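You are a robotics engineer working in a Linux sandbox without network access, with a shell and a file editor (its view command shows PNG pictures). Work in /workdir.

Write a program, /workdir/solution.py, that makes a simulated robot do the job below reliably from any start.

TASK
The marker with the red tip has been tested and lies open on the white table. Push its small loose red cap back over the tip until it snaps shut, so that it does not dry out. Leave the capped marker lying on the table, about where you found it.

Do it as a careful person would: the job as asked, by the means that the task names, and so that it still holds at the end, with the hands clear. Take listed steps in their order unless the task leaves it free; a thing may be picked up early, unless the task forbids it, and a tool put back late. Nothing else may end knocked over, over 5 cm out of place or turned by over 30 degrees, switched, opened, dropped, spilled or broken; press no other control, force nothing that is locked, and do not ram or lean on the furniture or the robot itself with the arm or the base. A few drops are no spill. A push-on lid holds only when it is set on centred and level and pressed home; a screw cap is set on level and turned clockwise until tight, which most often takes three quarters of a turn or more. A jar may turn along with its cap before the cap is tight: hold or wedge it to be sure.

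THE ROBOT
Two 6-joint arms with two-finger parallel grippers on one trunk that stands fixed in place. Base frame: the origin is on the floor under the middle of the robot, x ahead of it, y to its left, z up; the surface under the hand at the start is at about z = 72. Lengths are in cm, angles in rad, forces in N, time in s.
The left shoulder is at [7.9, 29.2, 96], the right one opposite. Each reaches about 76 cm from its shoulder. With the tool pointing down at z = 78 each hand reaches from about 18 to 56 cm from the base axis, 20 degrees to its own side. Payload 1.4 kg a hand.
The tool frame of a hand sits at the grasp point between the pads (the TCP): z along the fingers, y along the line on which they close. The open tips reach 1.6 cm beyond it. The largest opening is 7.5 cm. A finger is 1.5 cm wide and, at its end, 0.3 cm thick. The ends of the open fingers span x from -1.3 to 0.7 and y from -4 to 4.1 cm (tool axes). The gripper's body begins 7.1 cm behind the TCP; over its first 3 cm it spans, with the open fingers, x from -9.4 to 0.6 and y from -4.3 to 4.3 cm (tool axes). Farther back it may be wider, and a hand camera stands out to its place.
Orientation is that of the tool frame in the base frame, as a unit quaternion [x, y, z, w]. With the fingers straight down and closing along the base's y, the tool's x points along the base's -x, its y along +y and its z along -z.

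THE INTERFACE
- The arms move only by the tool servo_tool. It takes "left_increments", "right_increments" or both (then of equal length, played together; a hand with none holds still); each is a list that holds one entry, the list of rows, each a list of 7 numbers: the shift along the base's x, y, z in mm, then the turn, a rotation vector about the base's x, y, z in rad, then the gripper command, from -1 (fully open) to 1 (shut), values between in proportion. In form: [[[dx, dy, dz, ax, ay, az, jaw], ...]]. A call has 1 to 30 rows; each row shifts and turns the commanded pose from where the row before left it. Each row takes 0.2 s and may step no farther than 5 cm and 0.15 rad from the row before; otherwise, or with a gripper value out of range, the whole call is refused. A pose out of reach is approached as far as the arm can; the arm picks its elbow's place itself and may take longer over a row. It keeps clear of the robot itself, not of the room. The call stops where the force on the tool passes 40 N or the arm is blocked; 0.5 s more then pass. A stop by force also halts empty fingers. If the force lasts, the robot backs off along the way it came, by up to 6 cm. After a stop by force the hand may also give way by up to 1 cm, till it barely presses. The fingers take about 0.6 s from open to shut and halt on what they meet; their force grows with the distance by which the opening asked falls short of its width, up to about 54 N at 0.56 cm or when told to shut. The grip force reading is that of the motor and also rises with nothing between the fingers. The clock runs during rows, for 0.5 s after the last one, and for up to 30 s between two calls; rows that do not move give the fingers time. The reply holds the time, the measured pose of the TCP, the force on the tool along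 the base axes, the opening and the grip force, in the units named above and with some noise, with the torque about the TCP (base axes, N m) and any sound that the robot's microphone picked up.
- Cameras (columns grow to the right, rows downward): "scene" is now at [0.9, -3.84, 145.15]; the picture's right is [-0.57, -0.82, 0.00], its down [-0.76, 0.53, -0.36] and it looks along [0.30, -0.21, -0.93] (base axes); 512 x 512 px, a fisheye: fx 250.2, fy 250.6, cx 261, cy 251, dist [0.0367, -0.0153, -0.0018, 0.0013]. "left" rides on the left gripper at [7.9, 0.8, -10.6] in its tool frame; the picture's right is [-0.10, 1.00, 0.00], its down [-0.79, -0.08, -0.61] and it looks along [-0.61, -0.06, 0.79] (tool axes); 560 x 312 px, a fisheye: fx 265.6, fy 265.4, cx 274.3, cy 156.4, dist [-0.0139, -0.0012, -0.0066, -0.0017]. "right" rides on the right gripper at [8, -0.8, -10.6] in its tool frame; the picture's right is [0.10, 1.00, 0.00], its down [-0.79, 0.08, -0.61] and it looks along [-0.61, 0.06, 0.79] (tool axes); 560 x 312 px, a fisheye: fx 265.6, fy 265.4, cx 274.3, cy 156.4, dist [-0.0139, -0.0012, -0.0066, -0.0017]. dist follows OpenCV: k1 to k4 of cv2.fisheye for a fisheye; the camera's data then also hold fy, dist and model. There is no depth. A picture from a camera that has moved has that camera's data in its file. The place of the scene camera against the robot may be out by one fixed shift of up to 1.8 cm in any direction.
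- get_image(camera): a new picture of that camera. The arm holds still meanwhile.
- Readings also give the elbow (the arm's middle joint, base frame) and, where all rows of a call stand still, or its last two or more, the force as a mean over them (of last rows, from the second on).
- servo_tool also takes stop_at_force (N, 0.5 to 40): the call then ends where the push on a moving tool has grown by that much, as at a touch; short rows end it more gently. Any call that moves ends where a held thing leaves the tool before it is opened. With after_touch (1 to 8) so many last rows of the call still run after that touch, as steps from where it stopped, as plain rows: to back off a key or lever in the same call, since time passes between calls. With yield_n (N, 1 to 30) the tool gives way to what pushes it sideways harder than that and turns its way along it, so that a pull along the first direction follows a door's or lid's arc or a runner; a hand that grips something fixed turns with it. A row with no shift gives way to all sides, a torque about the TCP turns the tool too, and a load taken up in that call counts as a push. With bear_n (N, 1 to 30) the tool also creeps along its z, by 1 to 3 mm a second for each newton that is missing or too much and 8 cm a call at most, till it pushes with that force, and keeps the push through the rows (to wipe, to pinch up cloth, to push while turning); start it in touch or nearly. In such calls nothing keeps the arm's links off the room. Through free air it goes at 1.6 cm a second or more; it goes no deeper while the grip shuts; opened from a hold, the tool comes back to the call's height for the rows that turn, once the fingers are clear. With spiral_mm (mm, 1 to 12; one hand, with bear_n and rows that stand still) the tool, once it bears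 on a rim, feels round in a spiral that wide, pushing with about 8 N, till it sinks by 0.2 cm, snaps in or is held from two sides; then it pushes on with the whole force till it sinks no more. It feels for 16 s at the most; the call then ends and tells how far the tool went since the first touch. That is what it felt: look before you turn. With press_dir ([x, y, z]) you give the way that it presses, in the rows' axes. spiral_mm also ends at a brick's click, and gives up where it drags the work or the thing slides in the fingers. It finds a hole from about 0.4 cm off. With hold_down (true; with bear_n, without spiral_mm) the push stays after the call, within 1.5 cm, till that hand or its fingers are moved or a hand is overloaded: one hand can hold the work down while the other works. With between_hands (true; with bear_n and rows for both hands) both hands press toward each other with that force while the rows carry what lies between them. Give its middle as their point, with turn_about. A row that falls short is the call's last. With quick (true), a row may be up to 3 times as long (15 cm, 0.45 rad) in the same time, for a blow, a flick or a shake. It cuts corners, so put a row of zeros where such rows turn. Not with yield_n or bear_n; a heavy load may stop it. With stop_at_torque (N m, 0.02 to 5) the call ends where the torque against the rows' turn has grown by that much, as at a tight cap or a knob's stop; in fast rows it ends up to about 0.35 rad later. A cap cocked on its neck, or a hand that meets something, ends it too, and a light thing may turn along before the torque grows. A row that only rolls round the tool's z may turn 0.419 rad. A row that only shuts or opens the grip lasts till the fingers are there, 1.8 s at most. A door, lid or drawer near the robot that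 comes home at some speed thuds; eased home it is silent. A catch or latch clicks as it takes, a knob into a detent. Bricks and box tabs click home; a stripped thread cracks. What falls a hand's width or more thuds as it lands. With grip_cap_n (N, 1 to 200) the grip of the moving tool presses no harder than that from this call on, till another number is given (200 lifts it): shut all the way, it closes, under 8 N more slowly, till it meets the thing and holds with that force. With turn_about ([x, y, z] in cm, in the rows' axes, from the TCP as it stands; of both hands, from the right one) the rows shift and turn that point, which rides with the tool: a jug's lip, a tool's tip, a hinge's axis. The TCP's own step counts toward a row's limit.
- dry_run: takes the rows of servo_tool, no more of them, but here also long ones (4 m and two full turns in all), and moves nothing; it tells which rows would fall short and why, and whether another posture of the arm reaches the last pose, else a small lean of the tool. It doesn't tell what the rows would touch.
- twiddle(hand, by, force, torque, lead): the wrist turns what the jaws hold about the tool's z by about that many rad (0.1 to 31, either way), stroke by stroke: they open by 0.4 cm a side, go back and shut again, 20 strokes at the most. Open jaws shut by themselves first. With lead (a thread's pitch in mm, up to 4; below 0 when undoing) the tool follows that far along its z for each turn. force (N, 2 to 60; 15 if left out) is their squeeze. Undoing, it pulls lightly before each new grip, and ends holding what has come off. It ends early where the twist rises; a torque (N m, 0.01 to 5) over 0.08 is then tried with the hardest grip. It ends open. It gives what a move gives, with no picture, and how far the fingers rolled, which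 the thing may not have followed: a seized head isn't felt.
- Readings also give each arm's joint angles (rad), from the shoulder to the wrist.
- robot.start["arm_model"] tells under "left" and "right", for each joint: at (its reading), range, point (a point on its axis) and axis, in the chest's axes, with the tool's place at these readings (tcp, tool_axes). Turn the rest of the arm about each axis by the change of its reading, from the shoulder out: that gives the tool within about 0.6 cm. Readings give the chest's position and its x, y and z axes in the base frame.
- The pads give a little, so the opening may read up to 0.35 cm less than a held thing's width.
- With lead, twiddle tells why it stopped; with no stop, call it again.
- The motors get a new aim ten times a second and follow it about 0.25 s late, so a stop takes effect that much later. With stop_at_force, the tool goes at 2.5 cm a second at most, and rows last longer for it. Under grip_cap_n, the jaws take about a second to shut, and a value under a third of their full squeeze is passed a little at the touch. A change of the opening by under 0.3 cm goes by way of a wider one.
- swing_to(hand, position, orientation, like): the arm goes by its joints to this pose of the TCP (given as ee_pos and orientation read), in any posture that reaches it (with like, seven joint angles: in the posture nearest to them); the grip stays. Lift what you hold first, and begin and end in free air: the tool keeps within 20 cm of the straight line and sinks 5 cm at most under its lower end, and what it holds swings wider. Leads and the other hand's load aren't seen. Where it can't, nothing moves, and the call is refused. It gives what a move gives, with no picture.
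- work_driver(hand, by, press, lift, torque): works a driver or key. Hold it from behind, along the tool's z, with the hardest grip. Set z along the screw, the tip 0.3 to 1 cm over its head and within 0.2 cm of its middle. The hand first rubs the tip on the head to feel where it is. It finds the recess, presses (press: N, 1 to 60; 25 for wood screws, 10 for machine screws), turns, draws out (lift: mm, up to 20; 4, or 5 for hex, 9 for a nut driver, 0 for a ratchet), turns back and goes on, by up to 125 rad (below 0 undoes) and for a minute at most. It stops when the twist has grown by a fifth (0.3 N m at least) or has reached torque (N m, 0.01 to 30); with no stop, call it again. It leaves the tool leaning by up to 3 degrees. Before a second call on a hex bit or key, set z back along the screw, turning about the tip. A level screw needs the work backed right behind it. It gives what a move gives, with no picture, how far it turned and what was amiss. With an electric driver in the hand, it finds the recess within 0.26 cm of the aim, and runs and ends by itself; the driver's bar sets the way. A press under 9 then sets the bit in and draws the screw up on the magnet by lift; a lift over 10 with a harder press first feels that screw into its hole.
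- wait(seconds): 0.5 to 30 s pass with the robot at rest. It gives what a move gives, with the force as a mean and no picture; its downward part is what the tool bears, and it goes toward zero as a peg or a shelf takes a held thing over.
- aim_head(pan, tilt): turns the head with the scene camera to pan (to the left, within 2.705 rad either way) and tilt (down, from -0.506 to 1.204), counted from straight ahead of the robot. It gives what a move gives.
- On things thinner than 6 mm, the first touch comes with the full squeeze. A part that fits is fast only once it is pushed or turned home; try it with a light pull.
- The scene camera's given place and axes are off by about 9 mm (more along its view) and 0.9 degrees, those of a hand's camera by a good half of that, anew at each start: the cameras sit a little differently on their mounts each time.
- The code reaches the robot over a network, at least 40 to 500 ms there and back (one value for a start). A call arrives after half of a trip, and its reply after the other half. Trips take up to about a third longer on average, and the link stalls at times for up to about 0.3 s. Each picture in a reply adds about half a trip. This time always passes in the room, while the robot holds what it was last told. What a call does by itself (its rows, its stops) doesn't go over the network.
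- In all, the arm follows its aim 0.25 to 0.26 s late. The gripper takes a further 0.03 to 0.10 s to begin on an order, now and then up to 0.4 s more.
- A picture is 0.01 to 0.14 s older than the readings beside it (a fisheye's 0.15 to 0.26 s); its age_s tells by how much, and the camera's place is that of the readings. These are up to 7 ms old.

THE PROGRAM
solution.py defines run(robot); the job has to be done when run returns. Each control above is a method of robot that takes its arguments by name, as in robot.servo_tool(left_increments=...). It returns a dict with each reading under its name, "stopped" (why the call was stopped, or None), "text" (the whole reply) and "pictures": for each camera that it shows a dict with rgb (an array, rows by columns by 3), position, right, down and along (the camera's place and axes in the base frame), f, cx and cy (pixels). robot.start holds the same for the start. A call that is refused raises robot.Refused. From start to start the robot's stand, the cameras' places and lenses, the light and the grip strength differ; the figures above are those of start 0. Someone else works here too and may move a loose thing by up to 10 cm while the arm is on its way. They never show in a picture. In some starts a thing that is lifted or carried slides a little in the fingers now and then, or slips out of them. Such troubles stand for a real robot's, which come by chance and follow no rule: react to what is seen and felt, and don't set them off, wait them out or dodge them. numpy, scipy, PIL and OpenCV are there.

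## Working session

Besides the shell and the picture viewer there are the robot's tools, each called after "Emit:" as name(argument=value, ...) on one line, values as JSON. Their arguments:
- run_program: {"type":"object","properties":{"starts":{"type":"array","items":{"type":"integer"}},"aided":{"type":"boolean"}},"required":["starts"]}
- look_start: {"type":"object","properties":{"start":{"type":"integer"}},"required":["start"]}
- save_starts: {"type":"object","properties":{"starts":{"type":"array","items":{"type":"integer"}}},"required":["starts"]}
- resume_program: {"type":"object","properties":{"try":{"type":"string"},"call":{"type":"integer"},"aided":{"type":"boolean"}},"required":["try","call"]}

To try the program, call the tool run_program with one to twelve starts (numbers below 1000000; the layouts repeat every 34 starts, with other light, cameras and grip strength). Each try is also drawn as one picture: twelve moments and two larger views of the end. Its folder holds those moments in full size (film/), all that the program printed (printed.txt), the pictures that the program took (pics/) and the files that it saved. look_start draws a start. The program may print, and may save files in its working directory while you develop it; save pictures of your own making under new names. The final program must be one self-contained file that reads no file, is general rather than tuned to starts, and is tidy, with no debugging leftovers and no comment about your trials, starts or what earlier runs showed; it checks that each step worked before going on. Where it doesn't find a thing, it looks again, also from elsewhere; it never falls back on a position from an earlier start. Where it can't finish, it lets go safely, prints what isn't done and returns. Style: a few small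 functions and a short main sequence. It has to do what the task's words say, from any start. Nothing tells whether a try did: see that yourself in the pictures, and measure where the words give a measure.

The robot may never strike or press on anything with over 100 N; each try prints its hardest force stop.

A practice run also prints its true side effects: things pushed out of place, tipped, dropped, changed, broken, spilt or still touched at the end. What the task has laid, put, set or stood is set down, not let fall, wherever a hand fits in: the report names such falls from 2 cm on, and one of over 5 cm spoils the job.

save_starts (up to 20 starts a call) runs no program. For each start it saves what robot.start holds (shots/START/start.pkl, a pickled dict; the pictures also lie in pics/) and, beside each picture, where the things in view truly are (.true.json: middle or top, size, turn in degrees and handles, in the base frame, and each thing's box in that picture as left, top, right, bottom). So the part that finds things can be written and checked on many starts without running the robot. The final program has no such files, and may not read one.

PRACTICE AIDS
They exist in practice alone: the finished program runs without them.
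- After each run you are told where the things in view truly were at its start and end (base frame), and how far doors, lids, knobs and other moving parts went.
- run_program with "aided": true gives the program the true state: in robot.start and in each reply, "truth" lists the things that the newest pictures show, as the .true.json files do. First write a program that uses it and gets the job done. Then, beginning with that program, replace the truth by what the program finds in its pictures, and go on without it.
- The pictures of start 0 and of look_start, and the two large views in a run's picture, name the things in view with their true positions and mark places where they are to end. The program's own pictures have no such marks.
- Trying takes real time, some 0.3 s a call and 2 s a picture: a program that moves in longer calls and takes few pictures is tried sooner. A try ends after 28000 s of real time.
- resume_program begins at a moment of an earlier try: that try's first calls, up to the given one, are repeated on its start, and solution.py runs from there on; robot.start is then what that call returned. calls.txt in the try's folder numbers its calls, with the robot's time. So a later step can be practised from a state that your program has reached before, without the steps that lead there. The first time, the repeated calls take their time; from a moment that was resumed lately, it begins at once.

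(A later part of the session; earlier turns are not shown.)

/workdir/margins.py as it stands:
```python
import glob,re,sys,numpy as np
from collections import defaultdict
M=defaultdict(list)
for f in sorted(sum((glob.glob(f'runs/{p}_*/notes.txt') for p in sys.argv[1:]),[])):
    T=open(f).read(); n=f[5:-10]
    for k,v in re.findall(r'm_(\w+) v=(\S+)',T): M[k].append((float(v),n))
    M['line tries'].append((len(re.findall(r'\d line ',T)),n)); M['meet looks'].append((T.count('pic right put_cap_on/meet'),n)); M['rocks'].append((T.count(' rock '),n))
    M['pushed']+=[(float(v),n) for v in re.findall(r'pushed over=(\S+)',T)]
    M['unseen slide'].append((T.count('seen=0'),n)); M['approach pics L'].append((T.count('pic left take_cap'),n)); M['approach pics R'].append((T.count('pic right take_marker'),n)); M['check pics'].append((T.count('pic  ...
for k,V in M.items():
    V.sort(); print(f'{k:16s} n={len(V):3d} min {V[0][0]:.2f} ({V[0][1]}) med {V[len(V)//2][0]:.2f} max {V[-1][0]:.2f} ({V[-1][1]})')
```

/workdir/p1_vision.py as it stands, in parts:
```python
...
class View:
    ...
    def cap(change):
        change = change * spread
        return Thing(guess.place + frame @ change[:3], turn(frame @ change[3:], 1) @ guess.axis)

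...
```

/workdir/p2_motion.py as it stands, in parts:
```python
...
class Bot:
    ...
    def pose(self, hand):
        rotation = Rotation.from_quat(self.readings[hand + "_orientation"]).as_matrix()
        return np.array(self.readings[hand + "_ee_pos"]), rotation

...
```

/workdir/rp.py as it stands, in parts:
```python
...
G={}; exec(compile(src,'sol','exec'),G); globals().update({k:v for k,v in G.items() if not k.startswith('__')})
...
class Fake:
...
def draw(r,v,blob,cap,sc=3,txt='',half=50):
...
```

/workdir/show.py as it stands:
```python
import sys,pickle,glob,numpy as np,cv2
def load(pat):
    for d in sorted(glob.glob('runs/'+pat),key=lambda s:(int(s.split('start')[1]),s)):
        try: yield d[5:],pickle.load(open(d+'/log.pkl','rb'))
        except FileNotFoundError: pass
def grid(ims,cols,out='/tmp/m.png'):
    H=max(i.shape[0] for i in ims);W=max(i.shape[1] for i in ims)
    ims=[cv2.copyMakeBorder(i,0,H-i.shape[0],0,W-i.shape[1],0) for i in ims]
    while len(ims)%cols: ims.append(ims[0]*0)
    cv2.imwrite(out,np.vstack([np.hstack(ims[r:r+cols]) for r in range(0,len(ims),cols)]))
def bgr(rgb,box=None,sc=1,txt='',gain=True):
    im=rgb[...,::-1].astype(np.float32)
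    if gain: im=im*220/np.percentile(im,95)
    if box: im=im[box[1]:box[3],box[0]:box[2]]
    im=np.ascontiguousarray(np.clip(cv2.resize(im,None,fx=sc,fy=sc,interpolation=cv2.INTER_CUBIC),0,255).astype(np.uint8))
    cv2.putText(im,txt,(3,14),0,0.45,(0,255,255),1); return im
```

Emit:
run_program(starts=[20008,31007,58200,58201,58202,58203,58204,58205,58206,58207,58208,58209])

```text
start 20008: the program ran to its end; ended at 280 s after 238 calls; force stops 0; side effects: none; picture: runs/031_start20008/film.png
truly, at the start (base frame, cm): marker middle [31.4, -10.0, 72.8], turned -90.0 degrees; marker cap middle [38.0, 4.0, 73.7], turned -90.0 degrees; refill pot cap middle [40.5, -27.5, 77.2], turned -2.0 degrees; ink refill pot middle [40.5, -27.5, 74.8], turned -2.0 degrees; refill pot cap middle [41.0, -35.5, 77.2], turned -16.0 degrees; ruler middle [38.8, 24.0, 72.1], turned -88.0 degrees; ink refill pot middle [41.0, -35.5, 74.8], turned -16.0 degrees; refill pot cap middle [40.0, -43.5, 77.2], turned -32.0 degrees; ink refill pot middle [40.0, -43.5, 74.8], turned -32.0 degrees
truly, at the end (base frame, cm): marker middle [31.3, -9.8, 72.8], turned -91.0 degrees; marker cap middle [25.7, -9.8, 72.9], turned 89.0 degrees; ruler middle [38.8, 24.0, 72.1], turned -88.0 degrees; refill pot cap middle [40.5, -27.5, 77.2], turned -2.0 degrees; ink refill pot middle [40.5, -27.5, 74.8], turned -2.0 degrees; refill pot cap middle [41.0, -35.5, 77.2], turned -16.0 degrees; ink refill pot middle [41.0, -35.5, 74.8], turned -16.0 degrees; refill pot cap middle [40.0, -43.5, 77.2], turned -32.0 degrees; paper strip middle [63.1, 22.6, 72.4], its own corners [[48.2, 27.2, 72.0], [48.3, 17.9, 73.8], [78.0, 18.2, 73.3], [77.9, 27.6, 72.0]], 100%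 lying open; ink refill pot middle [40.0, -43.5, 74.8], turned -32.0 degrees; marker cap middle [37.8, 51.8, 73.2], turned 178.0 degrees; marker cap middle [44.1, 51.8, 73.2], turned 2.0 degrees; marker middle [40.8, 56.7, 73.1], turned -2.0 degrees; tray of untested markers middle [42.5, 57.0, 72.7], turned -90.0 degrees; marker middle [37.8, 57.3, 73.1], turned 178.0 degrees
Setback: the cap is not seen in the left hand.
Setback: the nib is not seen in the right hand.
The marker is capped and lies where it was found.

start 31007: the program ran to its end; ended at 168 s after 133 calls; force stops 0; side effects: none; picture: runs/031_start31007/film.png
truly, at the start (base frame, cm): marker middle [41.4, -10.0, 72.8], turned -90.0 degrees; marker cap middle [48.0, 4.0, 73.7], turned -90.0 degrees; refill pot cap middle [50.5, -27.5, 77.2], turned -2.0 degrees; ruler middle [48.8, 24.0, 72.1], turned -88.0 degrees; ink refill pot middle [50.5, -27.5, 74.8], turned -2.0 degrees; refill pot cap middle [51.0, -35.5, 77.2], turned -16.0 degrees; ink refill pot middle [51.0, -35.5, 74.8], turned -16.0 degrees; refill pot cap middle [50.0, -43.5, 77.2], turned -32.0 degrees; ink refill pot middle [50.0, -43.5, 74.8], turned -32.0 degrees
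truly, at the end (base frame, cm): marker middle [41.4, -9.8, 72.8], turned -92.0 degrees; marker cap middle [35.9, -9.7, 72.9], turned 88.0 degrees; refill pot cap middle [50.5, -27.5, 77.2], turned -2.0 degrees; ink refill pot middle [50.5, -27.5, 74.8], turned -2.0 degrees; ruler middle [48.8, 24.0, 72.1], turned -88.0 degrees; refill pot cap middle [51.0, -35.5, 77.2], turned -16.0 degrees; ink refill pot middle [51.0, -35.5, 74.8], turned -16.0 degrees; refill pot cap middle [50.0, -43.5, 77.2], turned -32.0 degrees; ink refill pot middle [50.0, -43.5, 74.8], turned -32.0 degrees; paper strip middle [73.1, 22.6, 72.4], its own corners [[58.2, 27.2, 72.0], [58.3, 17.9, 73.8], [88.0, 18.2, 73.3], [87.9, 27.6, 72.0]], 100% lying open
The marker is capped and lies where it was found.

start 58200: the program ran to its end; ended at 135 s after 113 calls; force stops 0; side effects: none; picture: runs/031_start58200/film.png
truly, at the start (base frame, cm): marker middle [36.4, -15.0, 72.8], turned -90.0 degrees; refill pot cap middle [45.5, -32.5, 77.2], turned -2.0 degrees; marker cap middle [43.0, -1.0, 73.7], turned -90.0 degrees; ink refill pot middle [45.5, -32.5, 74.8], turned -2.0 degrees; refill pot cap middle [46.0, -40.5, 77.2], turned -16.0 degrees; ink refill pot middle [46.0, -40.5, 74.8], turned -16.0 degrees; ruler middle [43.8, 19.0, 72.1], turned -88.0 degrees; refill pot cap middle [45.0, -48.5, 77.2], turned -32.0 degrees; ink refill pot middle [45.0, -48.5, 74.8], turned -32.0 degrees
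truly, at the end (base frame, cm): marker middle [36.3, -14.8, 72.8], turned -90.0 degrees; marker cap middle [30.8, -14.7, 72.9], turned 89.0 degrees; refill pot cap middle [45.5, -32.5, 77.2], turned -2.0 degrees; ink refill pot middle [45.5, -32.5, 74.8], turned -2.0 degrees; ruler middle [43.8, 19.0, 72.1], turned -88.0 degrees; refill pot cap middle [46.0, -40.5, 77.2], turned -16.0 degrees; ink refill pot middle [46.0, -40.5, 74.8], turned -16.0 degrees; refill pot cap middle [45.0, -48.5, 77.2], turned -32.0 degrees; ink refill pot middle [45.0, -48.5, 74.8], turned -32.0 degrees; marker cap middle [42.8, 46.8, 73.2], turned 178.0 degrees; marker cap middle [49.1, 46.8, 73.2], turned 2.0 degrees; paper strip middle [68.1, 17.6, 72.4], its own corners [[53.2, 22.2, 72.0], [53.3, 12.9, 73.8], [83.0, 13.2, 73.3], [82.9, 22.6, 72.0]], 100% lying open; marker middle [45.8, 51.7, 73.1], turned -2.0 degrees; marker middle [42.8, 52.3, 73.1], turned 178.0 degrees; tray of untested markers middle [47.5, 52.0, 72.7], turned -90.0 degrees; marker middle [49.1, 52.3, 73.1], turned 2.0 degrees
The marker is capped and lies where it was found.

start 58201: the program ran to its end; ended at 105 s after 92 calls; force stops 0; side effects: none; picture: runs/031_start58201/film.png
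truly, at the start (base frame, cm): marker middle [41.4, -10.0, 72.8], turned -90.0 degrees; marker cap middle [48.0, 4.0, 73.7], turned -90.0 degrees; ruler middle [48.8, 24.0, 72.1], turned -88.0 degrees; refill pot cap middle [50.5, -27.5, 77.2], turned -2.0 degrees; ink refill pot middle [50.5, -27.5, 74.8], turned -2.0 degrees; refill pot cap middle [51.0, -35.5, 77.2], turned -16.0 degrees; ink refill pot middle [51.0, -35.5, 74.8], turned -16.0 degrees; refill pot cap middle [50.0, -43.5, 77.2], turned -32.0 degrees; ink refill pot middle [50.0, -43.5, 74.8], turned -32.0 degrees; paper strip middle [73.1, 22.6, 72.4], its own corners [[58.2, 27.2, 72.0], [58.3, 17.9, 73.8], [88.0, 18.2, 73.3], [87.9, 27.6, 72.0]], 100% lying open; marker cap middle [47.8, 51.8, 73.2], turned 178.0 degrees
truly, at the end (base frame, cm): marker middle [41.3, -10.1, 72.8], turned -91.0 degrees; marker cap middle [35.8, -10.0, 72.9], turned 88.0 degrees; refill pot cap middle [50.5, -27.5, 77.2], turned -2.0 degrees; ink refill pot middle [50.5, -27.5, 74.8], turned -2.0 degrees; ruler middle [48.8, 24.0, 72.1], turned -88.0 degrees; refill pot cap middle [51.0, -35.5, 77.2], turned -16.0 degrees; ink refill pot middle [51.0, -35.5, 74.8], turned -16.0 degrees; refill pot cap middle [50.0, -43.5, 77.2], turned -32.0 degrees; ink refill pot middle [50.0, -43.5, 74.8], turned -32.0 degrees; marker cap middle [47.8, 51.8, 73.2], turned 178.0 degrees; marker cap middle [54.1, 51.8, 73.2], turned 2.0 degrees; paper strip middle [73.1, 22.6, 72.4], its own corners [[58.2, 27.2, 72.0], [58.3, 17.9, 73.8], [88.0, 18.2, 73.3], [87.9, 27.6, 72.0]], 100% lying open
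The marker is capped and lies where it was found.

start 58202: the program ran to its end; ended at 134 s after 97 calls; force stops 0; side effects: none; picture: runs/031_start58202/film.png
truly, at the start (base frame, cm): marker middle [36.4, -10.0, 72.8], turned -90.0 degrees; marker cap middle [43.0, 4.0, 73.7], turned -90.0 degrees; refill pot cap middle [45.5, -27.5, 77.2], turned -2.0 degrees; ruler middle [43.8, 24.0, 72.1], turned -88.0 degrees; ink refill pot middle [45.5, -27.5, 74.8], turned -2.0 degrees; refill pot cap middle [46.0, -35.5, 77.2], turned -16.0 degrees; ink refill pot middle [46.0, -35.5, 74.8], turned -16.0 degrees; refill pot cap middle [45.0, -43.5, 77.2], turned -32.0 degrees; ink refill pot middle [45.0, -43.5, 74.8], turned -32.0 degrees
truly, at the end (base frame, cm): marker middle [36.2, -10.4, 72.8], turned -91.0 degrees; marker cap middle [30.7, -10.3, 72.9], turned 89.0 degrees; refill pot cap middle [45.5, -27.5, 77.2], turned -2.0 degrees; ink refill pot middle [45.5, -27.5, 74.8], turned -2.0 degrees; ruler middle [43.8, 24.0, 72.1], turned -88.0 degrees; refill pot cap middle [46.0, -35.5, 77.2], turned -16.0 degrees; ink refill pot middle [46.0, -35.5, 74.8], turned -16.0 degrees; refill pot cap middle [45.0, -43.5, 77.2], turned -32.0 degrees; ink refill pot middle [45.0, -43.5, 74.8], turned -32.0 degrees; paper strip middle [68.1, 22.6, 72.4], its own corners [[53.2, 27.2, 72.0], [53.3, 17.9, 73.8], [83.0, 18.2, 73.3], [82.9, 27.6, 72.0]], 100% lying open; marker cap middle [42.8, 51.8, 73.2], turned 178.0 degrees; marker cap middle [49.1, 51.8, 73.2], turned 2.0 degrees; marker middle [45.8, 56.7, 73.1], turned -2.0 degrees
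The marker is capped and lies where it was found.

start 58203: the program ran to its end; ended at 135 s after 111 calls; force stops 0; side effects: none; picture: runs/031_start58203/film.png
truly, at the start (base frame, cm): marker middle [36.4, -15.0, 72.8], turned -90.0 degrees; marker cap middle [43.0, -1.0, 73.7], turned -90.0 degrees; ruler middle [43.8, 19.0, 72.1], turned -88.0 degrees; refill pot cap middle [45.5, -32.5, 77.2], turned -2.0 degrees; ink refill pot middle [45.5, -32.5, 74.8], turned -2.0 degrees; refill pot cap middle [46.0, -40.5, 77.2], turned -16.0 degrees; ink refill pot middle [46.0, -40.5, 74.8], turned -16.0 degrees; refill pot cap middle [45.0, -48.5, 77.2], turned -32.0 degrees; ink refill pot middle [45.0, -48.5, 74.8], turned -32.0 degrees; paper strip middle [68.1, 17.6, 72.4], its own corners [[53.2, 22.2, 72.0], [53.3, 12.9, 73.8], [83.0, 13.2, 73.3], [82.9, 22.6, 72.0]], 100% lying open; marker cap middle [42.8, 46.8, 73.2], turned 178.0 degrees
truly, at the end (base frame, cm): marker middle [36.4, -15.0, 72.8], turned -90.0 degrees; marker cap middle [30.8, -15.0, 72.9], turned 90.0 degrees; refill pot cap middle [45.5, -32.5, 77.2], turned -2.0 degrees; ruler middle [43.8, 19.0, 72.1], turned -88.0 degrees; ink refill pot middle [45.5, -32.5, 74.8], turned -2.0 degrees; refill pot cap middle [46.0, -40.5, 77.2], turned -16.0 degrees; ink refill pot middle [46.0, -40.5, 74.8], turned -16.0 degrees; refill pot cap middle [45.0, -48.5, 77.2], turned -32.0 degrees; ink refill pot middle [45.0, -48.5, 74.8], turned -32.0 degrees; marker cap middle [42.8, 46.8, 73.2], turned 178.0 degrees; marker cap middle [49.1, 46.8, 73.2], turned 2.0 degrees; paper strip middle [68.1, 17.6, 72.4], its own corners [[53.2, 22.2, 72.0], [53.3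, 12.9, 73.8], [83.0, 13.2, 73.3], [82.9, 22.6, 72.0]], 100% lying open; marker middle [45.8, 51.7, 73.1], turned -2.0 degrees; marker middle [42.8, 52.3, 73.1], turned 178.0 degrees; tray of untested markers middle [47.5, 52.0, 72.7], turned -90.0 degrees; marker middle [49.1, 52.3, 73.1], turned 2.0 degrees
The marker is capped and lies where it was found.

start 58204: the program ran to its end; ended at 146 s after 107 calls; force stops 0; side effects: none; picture: runs/031_start58204/film.png
truly, at the start (base frame, cm): marker middle [41.4, -10.0, 72.8], turned -90.0 degrees; refill pot cap middle [50.5, -27.5, 77.2], turned -2.0 degrees; ink refill pot middle [50.5, -27.5, 74.8], turned -2.0 degrees; marker cap middle [48.0, 4.0, 73.7], turned -90.0 degrees; refill pot cap middle [51.0, -35.5, 77.2], turned -16.0 degrees; ink refill pot middle [51.0, -35.5, 74.8], turned -16.0 degrees; ruler middle [48.8, 24.0, 72.1], turned -88.0 degrees; refill pot cap middle [50.0, -43.5, 77.2], turned -32.0 degrees; ink refill pot middle [50.0, -43.5, 74.8], turned -32.0 degrees
truly, at the end (base frame, cm): marker middle [41.9, -9.3, 72.8], turned -90.0 degrees; marker cap middle [36.4, -9.2, 72.9], turned 89.0 degrees; refill pot cap middle [50.5, -27.5, 77.2], turned -2.0 degrees; ink refill pot middle [50.5, -27.5, 74.8], turned -2.0 degrees; ruler middle [48.8, 24.0, 72.1], turned -88.0 degrees; refill pot cap middle [51.0, -35.5, 77.2], turned -16.0 degrees; ink refill pot middle [51.0, -35.5, 74.8], turned -16.0 degrees; refill pot cap middle [50.0, -43.5, 77.2], turned -32.0 degrees; ink refill pot middle [50.0, -43.5, 74.8], turned -32.0 degrees; marker cap middle [47.8, 51.8, 73.2], turned 178.0 degrees; paper strip middle [73.1, 22.6, 72.4], its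 own corners [[58.2, 27.2, 72.0], [58.3, 17.9, 73.8], [88.0, 18.2, 73.3], [87.9, 27.6, 72.0]], 100% lying open; marker cap middle [54.1, 51.8, 73.2], turned 2.0 degrees
The marker is capped and lies where it was found.

start 58205: the program ran to its end; ended at 130 s after 105 calls; force stops 0; side effects: none; picture: runs/031_start58205/film.png
truly, at the start (base frame, cm): marker middle [41.4, -10.0, 72.8], turned -90.0 degrees; refill pot cap middle [50.5, -27.5, 77.2], turned -2.0 degrees; marker cap middle [48.0, 4.0, 73.7], turned -90.0 degrees; ink refill pot middle [50.5, -27.5, 74.8], turned -2.0 degrees; refill pot cap middle [51.0, -35.5, 77.2], turned -16.0 degrees; ink refill pot middle [51.0, -35.5, 74.8], turned -16.0 degrees; ruler middle [48.8, 24.0, 72.1], turned -88.0 degrees; refill pot cap middle [50.0, -43.5, 77.2], turned -32.0 degrees; ink refill pot middle [50.0, -43.5, 74.8], turned -32.0 degrees
truly, at the end (base frame, cm): marker middle [41.7, -10.3, 72.8], turned -91.0 degrees; marker cap middle [36.1, -10.2, 72.9], turned 88.0 degrees; refill pot cap middle [50.5, -27.5, 77.2], turned -2.0 degrees; ink refill pot middle [50.5, -27.5, 74.8], turned -2.0 degrees; ruler middle [48.8, 24.0, 72.1], turned -88.0 degrees; refill pot cap middle [51.0, -35.5, 77.2], turned -16.0 degrees; ink refill pot middle [51.0, -35.5, 74.8], turned -16.0 degrees; refill pot cap middle [50.0, -43.5, 77.2], turned -32.0 degrees; ink refill pot middle [50.0, -43.5, 74.8], turned -32.0 degrees; marker cap middle [47.8, 51.8, 73.2], turned 178.0 degrees; paper strip middle [73.1, 22.6, 72.4], its own corners [[58.2, 27.2, 72.0], [58.3, 17.9, 73.8], [88.0, 18.2, 73.3], [87.9, 27.6, 72.0]], 100% lying open; marker cap middle [54.1, 51.8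, 73.2], turned 2.0 degrees
The marker is capped and lies where it was found.

start 58206: the program ran to its end; ended at 115 s after 96 calls; force stops 0; side effects: none; picture: runs/031_start58206/film.png
truly, at the start (base frame, cm): marker middle [41.4, -10.0, 72.8], turned -90.0 degrees; marker cap middle [48.0, 4.0, 73.7], turned -90.0 degrees; ruler middle [48.8, 24.0, 72.1], turned -88.0 degrees; refill pot cap middle [50.5, -27.5, 77.2], turned -2.0 degrees; ink refill pot middle [50.5, -27.5, 74.8], turned -2.0 degrees; refill pot cap middle [51.0, -35.5, 77.2], turned -16.0 degrees; ink refill pot middle [51.0, -35.5, 74.8], turned -16.0 degrees; refill pot cap middle [50.0, -43.5, 77.2], turned -32.0 degrees; ink refill pot middle [50.0, -43.5, 74.8], turned -32.0 degrees; marker cap middle [47.8, 51.8, 73.2], turned 178.0 degrees; paper strip middle [73.1, 22.6, 72.4], its own corners [[58.2, 27.2, 72.0], [58.3, 17.9, 73.8], [88.0, 18.2, 73.3], [87.9, 27.6, 72.0]], 100% lying open
truly, at the end (base frame, cm): marker middle [41.5, -9.6, 72.8], turned -89.0 degrees; marker cap middle [36.0, -9.7, 72.9], turned 90.0 degrees; refill pot cap middle [50.5, -27.5, 77.2], turned -2.0 degrees; ink refill pot middle [50.5, -27.5, 74.8], turned -2.0 degrees; ruler middle [48.8, 24.0, 72.1], turned -88.0 degrees; refill pot cap middle [51.0, -35.5, 77.2], turned -16.0 degrees; ink refill pot middle [51.0, -35.5, 74.8], turned -16.0 degrees; refill pot cap middle [50.0, -43.5, 77.2], turned -32.0 degrees; ink refill pot middle [50.0, -43.5, 74.8], turned -32.0 degrees; marker cap middle [47.8, 51.8, 73.2], turned 178.0 degrees; paper strip middle [73.1, 22.6, 72.4], its own corners [[58.2, 27.2, 72.0], [58.3, 17.9, 73.8], [88.0, 18.2, 73.3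], [87.9, 27.6, 72.0]], 100% lying open
The marker is capped and lies where it was found.

start 58207: the program ran to its end; ended at 109 s after 102 calls; force stops 0; side effects: none; picture: runs/031_start58207/film.png
truly, at the start (base frame, cm): marker middle [41.4, -10.0, 72.8], turned -90.0 degrees; marker cap middle [48.0, 4.0, 73.7], turned -90.0 degrees; ruler middle [48.8, 24.0, 72.1], turned -88.0 degrees; refill pot cap middle [50.5, -27.5, 77.2], turned -2.0 degrees; ink refill pot middle [50.5, -27.5, 74.8], turned -2.0 degrees; refill pot cap middle [51.0, -35.5, 77.2], turned -16.0 degrees; ink refill pot middle [51.0, -35.5, 74.8], turned -16.0 degrees; refill pot cap middle [50.0, -43.5, 77.2], turned -32.0 degrees; ink refill pot middle [50.0, -43.5, 74.8], turned -32.0 degrees; paper strip middle [73.1, 22.6, 72.4], its own corners [[58.2, 27.2, 72.0], [58.3, 17.9, 73.8], [88.0, 18.2, 73.3], [87.9, 27.6, 72.0]], 100% lying open; marker cap middle [47.8, 51.8, 73.2], turned 178.0 degrees
truly, at the end (base frame, cm): marker middle [41.5, -10.0, 72.8], turned -91.0 degrees; marker cap middle [36.0, -9.8, 72.9], turned 88.0 degrees; refill pot cap middle [50.5, -27.5, 77.2], turned -2.0 degrees; ink refill pot middle [50.5, -27.5, 74.8], turned -2.0 degrees; ruler middle [48.8, 24.0, 72.1], turned -88.0 degrees; refill pot cap middle [51.0, -35.5, 77.2], turned -16.0 degrees; ink refill pot middle [51.0, -35.5, 74.8], turned -16.0 degrees; refill pot cap middle [50.0, -43.5, 77.2], turned -32.0 degrees; ink refill pot middle [50.0, -43.5, 74.8], turned -32.0 degrees; marker cap middle [47.8, 51.8, 73.2], turned 178.0 degrees; paper strip middle [73.1, 22.6, 72.4], its own corners [[58.2, 27.2, 72.0], [58.3, 17.9, 73.8], [88.0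, 18.2, 73.3], [87.9, 27.6, 72.0]], 100% lying open; marker cap middle [54.1, 51.8, 73.2], turned 2.0 degrees
The marker is capped and lies where it was found.

start 58208: the program ran to its end; ended at 137 s after 111 calls; force stops 0; side effects: none; picture: runs/031_start58208/film.png
truly, at the start (base frame, cm): marker middle [31.4, -10.0, 72.8], turned -90.0 degrees; refill pot cap middle [40.5, -27.5, 77.2], turned -2.0 degrees; ink refill pot middle [40.5, -27.5, 74.8], turned -2.0 degrees; refill pot cap middle [41.0, -35.5, 77.2], turned -16.0 degrees; ink refill pot middle [41.0, -35.5, 74.8], turned -16.0 degrees; marker cap middle [38.0, 4.0, 73.7], turned -90.0 degrees; refill pot cap middle [40.0, -43.5, 77.2], turned -32.0 degrees; ink refill pot middle [40.0, -43.5, 74.8], turned -32.0 degrees; ruler middle [38.8, 24.0, 72.1], turned -88.0 degrees
truly, at the end (base frame, cm): marker middle [31.5, -9.9, 72.8], turned -89.0 degrees; marker cap middle [26.0, -10.0, 72.9], turned 90.0 degrees; ruler middle [38.8, 24.0, 72.1], turned -88.0 degrees; refill pot cap middle [40.5, -27.5, 77.2], turned -2.0 degrees; ink refill pot middle [40.5, -27.5, 74.8], turned -2.0 degrees; refill pot cap middle [41.0, -35.5, 77.2], turned -16.0 degrees; ink refill pot middle [41.0, -35.5, 74.8], turned -16.0 degrees; refill pot cap middle [40.0, -43.5, 77.2], turned -32.0 degrees; ink refill pot middle [40.0, -43.5, 74.8], turned -32.0 degrees; paper strip middle [63.1, 22.6, 72.4], its own corners [[48.2, 27.2, 72.0], [48.3, 17.9, 73.8], [78.0, 18.2, 73.3], [77.9, 27.6, 72.0]], 100% lying open; marker cap middle [37.8, 51.8, 73.2], turned 178.0 degrees; marker cap middle [44.1, 51.8, 73.2], turned 2.0 degrees; marker middle [40.8, 56.7, 73.1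], turned -2.0 degrees
The marker is capped and lies where it was found.

start 58209: the program ran to its end; ended at 116 s after 108 calls; force stops 0; side effects: none; picture: runs/031_start58209/film.png
truly, at the start (base frame, cm): marker middle [36.4, -10.0, 72.8], turned -90.0 degrees; refill pot cap middle [45.5, -27.5, 77.2], turned -2.0 degrees; ink refill pot middle [45.5, -27.5, 74.8], turned -2.0 degrees; marker cap middle [43.0, 4.0, 73.7], turned -90.0 degrees; refill pot cap middle [46.0, -35.5, 77.2], turned -16.0 degrees; ink refill pot middle [46.0, -35.5, 74.8], turned -16.0 degrees; ruler middle [43.8, 24.0, 72.1], turned -88.0 degrees; refill pot cap middle [45.0, -43.5, 77.2], turned -32.0 degrees; ink refill pot middle [45.0, -43.5, 74.8], turned -32.0 degrees
truly, at the end (base frame, cm): marker middle [36.5, -10.3, 72.8], turned -91.0 degrees; marker cap middle [30.9, -10.2, 72.9], turned 88.0 degrees; refill pot cap middle [45.5, -27.5, 77.2], turned -2.0 degrees; ink refill pot middle [45.5, -27.5, 74.8], turned -2.0 degrees; ruler middle [43.8, 24.0, 72.1], turned -88.0 degrees; refill pot cap middle [46.0, -35.5, 77.2], turned -16.0 degrees; ink refill pot middle [46.0, -35.5, 74.8], turned -16.0 degrees; refill pot cap middle [45.0, -43.5, 77.2], turned -32.0 degrees; ink refill pot middle [45.0, -43.5, 74.8], turned -32.0 degrees; paper strip middle [68.1, 22.6, 72.4], its own corners [[53.2, 27.2, 72.0], [53.3, 17.9, 73.8], [83.0, 18.2, 73.3], [82.9, 27.6, 72.0]], 100% lying open; marker cap middle [42.8, 51.8, 73.2], turned 178.0 degrees; marker cap middle [49.1, 51.8, 73.2], turned 2.0 degrees
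The marker is capped and lies where it was found.
```

```bash
cd /workdir; python margins.py 031; grep -n -B6 -A1 "m_heldcap v=[1-9]" runs/031_start20008/notes.txt | cut -c1-140 | head -30; grep -E "pic |^[0-9]+ line" runs/031_start20008/notes.txt | cut -c1-130 | head -48
```

```text
short            n=186 min 0.01 (031_start58202) med 0.26 max 1.11 (031_start31007)
spin             n=186 min 0.00 (031_start20008) med 0.01 max 0.05 (031_start20008)
tipsleft         n= 27 min 0.76 (031_start58203) med 0.92 max 0.99 (031_start20008)
widthleft        n= 14 min 1.51 (031_start58201) med 1.55 max 1.56 (031_start58208)
tipsright        n= 27 min 0.90 (031_start58202) med 0.97 max 0.98 (031_start58206)
widthright       n= 14 min 1.40 (031_start58201) med 1.43 max 1.44 (031_start58208)
rniboff          n= 34 min 0.00 (031_start58208) med 0.05 max 0.15 (031_start58204)
rnibspan         n= 34 min 0.56 (031_start31007) med 0.61 max 0.63 (031_start58205)
heldcap          n= 69 min 0.09 (031_start58209) med 0.21 max 1.99 (031_start20008)
heldspan         n= 69 min 2.77 (031_start58201) med 3.01 max 3.51 (031_start58202)
niboff           n= 55 min 0.02 (031_start58209) med 0.21 max 2.51 (031_start20008)
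nibrow           n= 55 min 39.57 (031_start58207) med 65.15 max 96.99 (031_start20008)
nibspan          n= 55 min 0.45 (031_start58207) med 0.54 max 0.60 (031_start58208)
nibred           n= 55 min 0.52 (031_start58205) med 0.59 max 0.65 (031_start58204)
inliers          n= 93 min 0.47 (031_start58207) med 0.64 max 0.81 (031_start58200)
row              n= 13 min 4.79 (031_start20008) med 21.03 max 45.17 (031_start58209)
line tries       n= 12 min 1.00 (031_start58201) med 2.00 max 2.00 (031_start58209)
meet looks       n= 12 min 2.00 (031_start58201) med 3.00 max 6.00 (031_start20008)
rocks            n= 12 min 0.00 (031_start20008) med 0.00 max 12.00 (031_start31007)
pushed           n= 12 min 0.87 (031_start58206) med 1.23 max 3.26 (031_start31007)
unseen slide     n= 12 min 0.00 (031_start20008) med 0.00 max 0.00 (031_start58209)
approach pics L  n= 12 min 3.00 (031_start31007) med 3.00 max 9.00 (031_start20008)
approach pics R  n= 12 min 3.00 (031_start31007) med 3.00 max 11.00 (031_start20008)
check pics       n= 12 min 1.00 (031_start20008) med 1.00 max 1.00 (031_start58209)
28-21 m_spin v=0.01
29-23 m_widthright v=1.43
30-25   pic right put_cap_on/present t=31.0  
31-25 m_rniboff v=0.14
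32-25 m_rnibspan v=0.62
33-26   pic left put_cap_on/present t=31.0  
34:26 m_heldcap v=1.99
35-26 m_heldspan v=3.42
4   pic left take_cap/approach/search t=4.3  
6   pic left take_cap/approach t=7.4  
9   pic left take_cap/approach t=9.9  
16   pic right take_marker/approach/search t=20.3  
18   pic right take_marker/approach t=22.3  
20   pic right take_marker/approach t=23.8  
25   pic right put_cap_on/present t=31.0  
26   pic left put_cap_on/present t=31.0  
44   pic left take_cap/approach/search t=61.0  
46   pic left take_cap/approach t=63.6  
49   pic left take_cap/approach t=66.0  
57   pic right take_marker/approach/search t=77.8  
59   pic right take_marker/approach t=79.7  
62   pic right take_marker/approach t=82.2  
67   pic right put_cap_on/present t=89.2  
68   pic left put_cap_on/present t=89.2  
73   pic left put_cap_on/meet/sight_nib t=97.3  
78   pic right put_cap_on/meet t=101.3  
81   pic right put_cap_on/meet t=103.3  
83   pic right put_cap_on/meet t=104.4  
86   pic right put_cap_on/meet t=106.7  
87   pic right put_cap_on/line_up/gap_in_view t=106.7  
92   pic left put_cap_on/line_up/sight_nib t=111.2  
100   pic left put_cap_on/line_up/sight_nib t=118.0  
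106   pic right put_cap_on/line_up t=123.0  
126   pic left take_cap/approach/search t=161.1  
128   pic left take_cap/approach t=163.9  
131   pic left take_cap/approach t=166.2  
139   pic right take_marker/approach/search t=177.7  
141   pic right take_marker/approach/search t=179.4  
143   pic right take_marker/approach/search t=181.5  
145   pic right take_marker/approach t=183.4  
148   pic right take_marker/approach t=185.6  
154   pic right put_cap_on/present t=193.8  
155   pic left put_cap_on/present t=193.8  
160   pic left put_cap_on/meet/sight_nib t=201.9  
165   pic right put_cap_on/meet t=205.9  
167   pic right put_cap_on/meet t=206.9  
168   pic right put_cap_on/line_up/gap_in_view t=206.9  
173   pic left put_cap_on/line_up/sight_nib t=211.4  
179   pic left put_cap_on/line_up/sight_nib t=216.4  
186   pic right put_cap_on/line_up t=222.3  
186 line offset=[ 1.14  0.09 -0.01] mis=[-0.57 -2.05 -1.66] yaw=-1.43 pitch=3.22 drift=3.01
191   pic left put_cap_on/line_up/sight_nib t=226.7  
197   pic left put_cap_on/line_up/sight_nib t=231.7  
203   pic right put_cap_on/line_up t=236.6  
203 line offset=[ 1.15 -0.15  0.03] mis=[-0.58 -2.12 -1.72] yaw=0.99 pitch=-1.28 drift=1.73
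206   pic right put_cap_on/slide_on t=238.7  
```

```bash
cd /workdir; grep -E "^[0-9]+ (steer|m_inl|m_row|m_nib|m_rnib|  pic)" runs/031_start20008/notes.txt | awk '$1>=73 && $1<=106' | cut -c1-90; echo; grep -E "^[0-9]+ (line|slide|pushed|rock|m_row|m_inl)" runs/031_start31007/notes.txt | cut -c1-130; cat > t36.py <<'EOF'
from ds import *
L=list(load('031_start20008'))[0][1]; ims=[]
for i in (26,68,155,25,86,100,106,186):
    x=L[i-1]; c=x['cam']
    ims.append(bgr(x['pictures'][c]['rgb'],(190,0,390,170),2,f'20008 {i} {c}'))
L=list(load('031_start31007'))[0][1]
xs=[x for x in L if 'cam' in x and ('line_up' in x['tag'] or 'slide' in x['tag'])]
for x in [xs[-7],xs[-6],xs[-3],xs[-1]]:
    c=x['cam']; ims.append(bgr(x['pictures'][c]['rgb'],(190,0,390,170),2,f'31007 {x["tag"][11:]} {c}'))
grid(ims,4)
EOF
python t36.py
```

```text
73   pic left put_cap_on/meet/sight_nib t=97.3  
73 m_niboff v=2.51
73 m_nibrow v=39.81
73 m_nibspan v=0.54
73 m_nibred v=0.63
73 steer e=[ 5.67 -1.42 -1.91]
74 steer e=[ 5.26 -0.83 -1.75]
75 steer e=[ 4.83 -0.41 -1.6 ]
76 steer e=[ 4.36 -0.1  -1.3 ]
77 steer e=[ 3.89 -0.11 -0.86]
78   pic right put_cap_on/meet t=101.3  
78 steer e=[ 3.89 -0.11 -0.86]
79 steer e=[ 3.33 -0.04 -0.51]
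80 steer e=[ 2.89 -0.12 -0.1 ]
81   pic right put_cap_on/meet t=103.3  
81 steer e=[ 2.89 -0.12 -0.1 ]
82 steer e=[ 2.4  -0.05 -0.1 ]
83   pic right put_cap_on/meet t=104.4  
83 steer e=[ 2.4  -0.05 -0.1 ]
84 steer e=[ 1.95  0.06 -0.12]
85 steer e=[ 1.38 -0.05  0.13]
86   pic right put_cap_on/meet t=106.7  
86 m_inliers v=0.55
87   pic right put_cap_on/line_up/gap_in_view t=106.7  
87 m_row v=5.69
88 steer e=[ 6.06 -0.08 -0.34]
89 steer e=[ 5.93  0.07 -0.31]
90 steer e=[5.48 0.1  0.24]
91 steer e=[5.03 0.12 0.  ]
92   pic left put_cap_on/line_up/sight_nib t=111.2  
92 m_niboff v=0.46
92 m_nibrow v=66.33
92 m_nibspan v=0.53
92 m_nibred v=0.64
92 steer e=[ 5.85 -0.01 -0.1 ]
93 steer e=[ 5.38  0.02 -0.03]
94 steer e=[ 4.93 -0.07 -0.03]
95 steer e=[ 4.36  0.07 -0.13]
96 steer e=[ 3.83 -0.07  0.14]
97 steer e=[ 3.31  0.06 -0.13]
98 steer e=[ 2.85 -0.05  0.11]
99 steer e=[ 2.35  0.03 -0.13]
100   pic left put_cap_on/line_up/sight_nib t=118.0  
100 m_niboff v=0.44
100 m_nibrow v=96.99
100 m_nibspan v=0.54
100 m_nibred v=0.62
100 steer e=[2.36 0.04 0.13]
101 steer e=[ 2.1  -0.03  0.1 ]
102 steer e=[ 1.84 -0.03  0.08]
103 steer e=[ 1.65 -0.01  0.03]
104 steer e=[ 1.38 -0.02 -0.02]
105 steer e=[1.21 0.   0.17]
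106   pic right put_cap_on/line_up t=123.0  

45 m_inliers v=0.54
46 m_row v=15.41
62 m_inliers v=0.65
62 line offset=[ 1.61 -0.19  0.17] mis=[1.63 0.3  0.79] yaw=1.62 pitch=-2.21 drift=-1.95
78 m_inliers v=0.66
78 line offset=[ 1.41  0.01 -0.06] mis=[1.64 0.26 0.74] yaw=-0.93 pitch=0.22 drift=-2.18
82 m_inliers v=0.57
82 slide seen=1.0 offset=[0.72 0.04 0.11] change=[0.01 0.02 0.  ]
86 m_inliers v=0.51
86 slide seen=1.0 offset=[ 0.04 -0.1   0.18] change=[ 0.04 -0.05  0.  ]
90 m_inliers v=0.66
90 slide seen=1.0 offset=[-0.75  0.05 -0.15] change=[ 0.04 -0.05  0.  ]
94 m_inliers v=0.61
94 slide seen=1.0 offset=[-1.35  0.03  0.06] change=[ 0.06 -0.04  0.  ]
98 m_inliers v=0.59
98 slide seen=1.0 offset=[-2.11 -0.01  0.07] change=[ 0.06 -0.02  0.  ]
110 pushed over=3.26 snapped=0.0 offset=[-2.63  0.16  0.37]
111 rock step=1.0 snapped=0.0 offset=[-2.65  0.18  0.41]
112 rock step=2.0 snapped=0.0 offset=[-2.64  0.17  0.4 ]
113 rock step=3.0 snapped=0.0 offset=[-2.63  0.19  0.4 ]
114 rock step=4.0 snapped=0.0 offset=[-2.61  0.2   0.4 ]
115 rock step=5.0 snapped=0.0 offset=[-2.62  0.19  0.41]
116 rock step=6.0 snapped=0.0 offset=[-2.67  0.17  0.44]
117 rock step=7.0 snapped=0.0 offset=[-2.68  0.15  0.47]
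118 rock step=8.0 snapped=0.0 offset=[-2.58  0.15  0.42]
119 rock step=9.0 snapped=0.0 offset=[-2.55  0.22  0.4 ]
120 rock step=10.0 snapped=0.0 offset=[-2.56  0.25  0.38]
121 rock step=11.0 snapped=0.0 offset=[-2.69  0.23  0.44]
122 rock step=12.0 snapped=1.0 offset=[-2.71  0.14  0.57]
```

View /tmp/m.png

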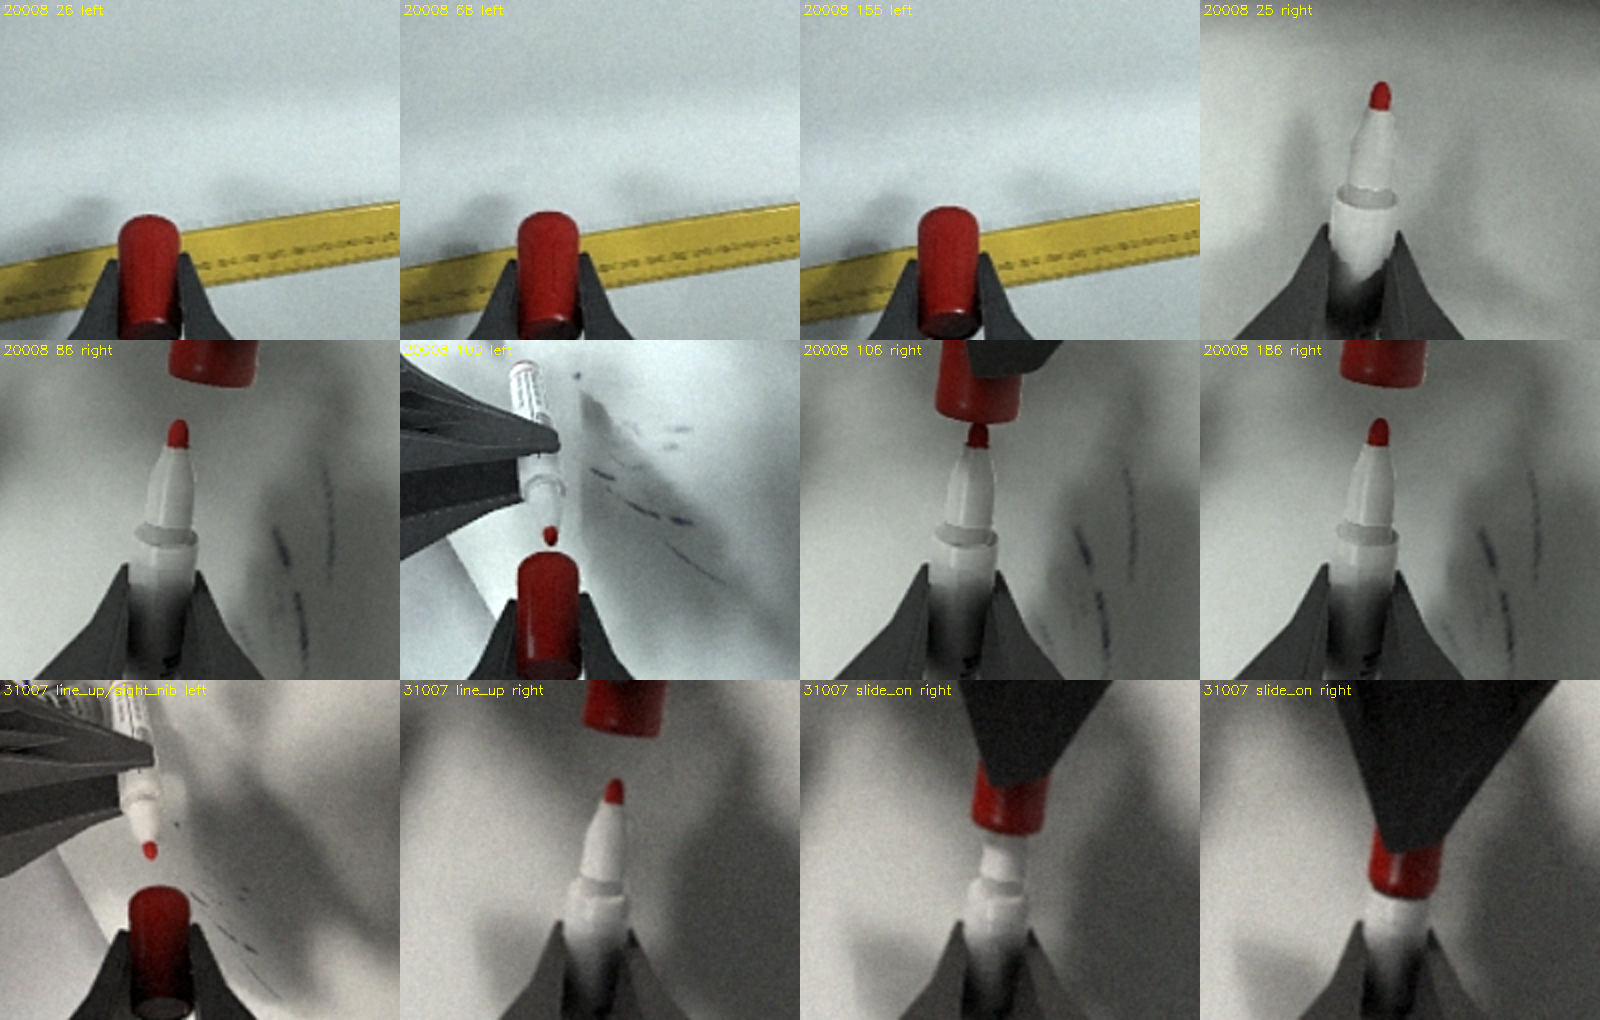

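```bash
cd /workdir; cat > t37.py <<'EOF'
from rp import *
np.set_printoptions(suppress=True,precision=2,linewidth=200)
F=G['fit_cap']; S=G['see_held_cap']; ims=[]; last={}
def fc(view,blob,*a):
    r=F(view,blob,*a); last['r']=(blob,a[0],r); return r
def sh(bot,view):
    g=bot.held['left']
    try: return S(bot,view)
    finally:
        blob,guess,(cap,m)=last['r']; x=bot.robot.L[bot.robot.i]; p,Q=bot.pose('left')
        print(bot.robot.i+1,'before',g.place,g.axis,'after',(cap.place-p)@Q,'med %.2f mean %.2f'%(np.median(abs(m)),abs(m).mean()))
        if len(ims)<10: ims.append(draw(x,view,blob,cap,3,str(bot.robot.i+1)))
G['fit_cap']=fc; G['see_held_cap']=sh
for n,L in load(sys.argv[1]):
    try: G['run'](Fake(L))
    except End: pass
grid(ims,5)
EOF
python t37.py 031_start20008; grep -c " rock " runs/0*/notes.txt | grep -v ":0"
```

```text
26 before [-0.    0.    1.14] [0.27 0.   0.96] after [0.78 0.06 1.68] med 1.99 mean 4.19
Setback: the cap is not seen in the left hand.
68 before [-0.02  0.    1.13] [0.27 0.   0.96] after [0.88 0.03 1.72] med 0.80 mean 3.98
73 before [0.88 0.03 1.72] [0.27 0.   0.96] after [ 0.66 -0.    1.59] med 0.95 mean 3.92
92 before [ 0.66 -0.    1.59] [0.27 0.   0.96] after [ 0.32 -0.02  0.83] med 0.18 mean 0.22
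100 before [ 0.32 -0.02  0.83] [0.27 0.   0.96] after [ 0.33 -0.01  0.82] med 0.22 mean 0.23
Setback: the nib is not seen in the right hand.
155 before [0.11 0.   1.19] [0.28 0.   0.96] after [0.44 0.02 0.88] med 0.24 mean 0.28
160 before [0.44 0.02 0.88] [0.28 0.   0.96] after [0.48 0.01 0.81] med 0.18 mean 0.23
173 before [0.48 0.01 0.81] [0.28 0.   0.96] after [0.48 0.01 0.8 ] med 0.15 mean 0.17
179 before [0.48 0.01 0.8 ] [0.28 0.   0.96] after [ 0.42 -0.    0.91] med 0.23 mean 0.23
191 before [ 0.42 -0.    0.91] [0.28 0.   0.96] after [0.44 0.   0.88] med 0.18 mean 0.19
197 before [0.44 0.   0.88] [0.28 0.   0.96] after [0.42 0.   0.93] med 0.25 mean 0.37
The marker is capped and lies where it was found.
runs/019_start1/notes.txt:2
runs/031_start31007/notes.txt:12
```

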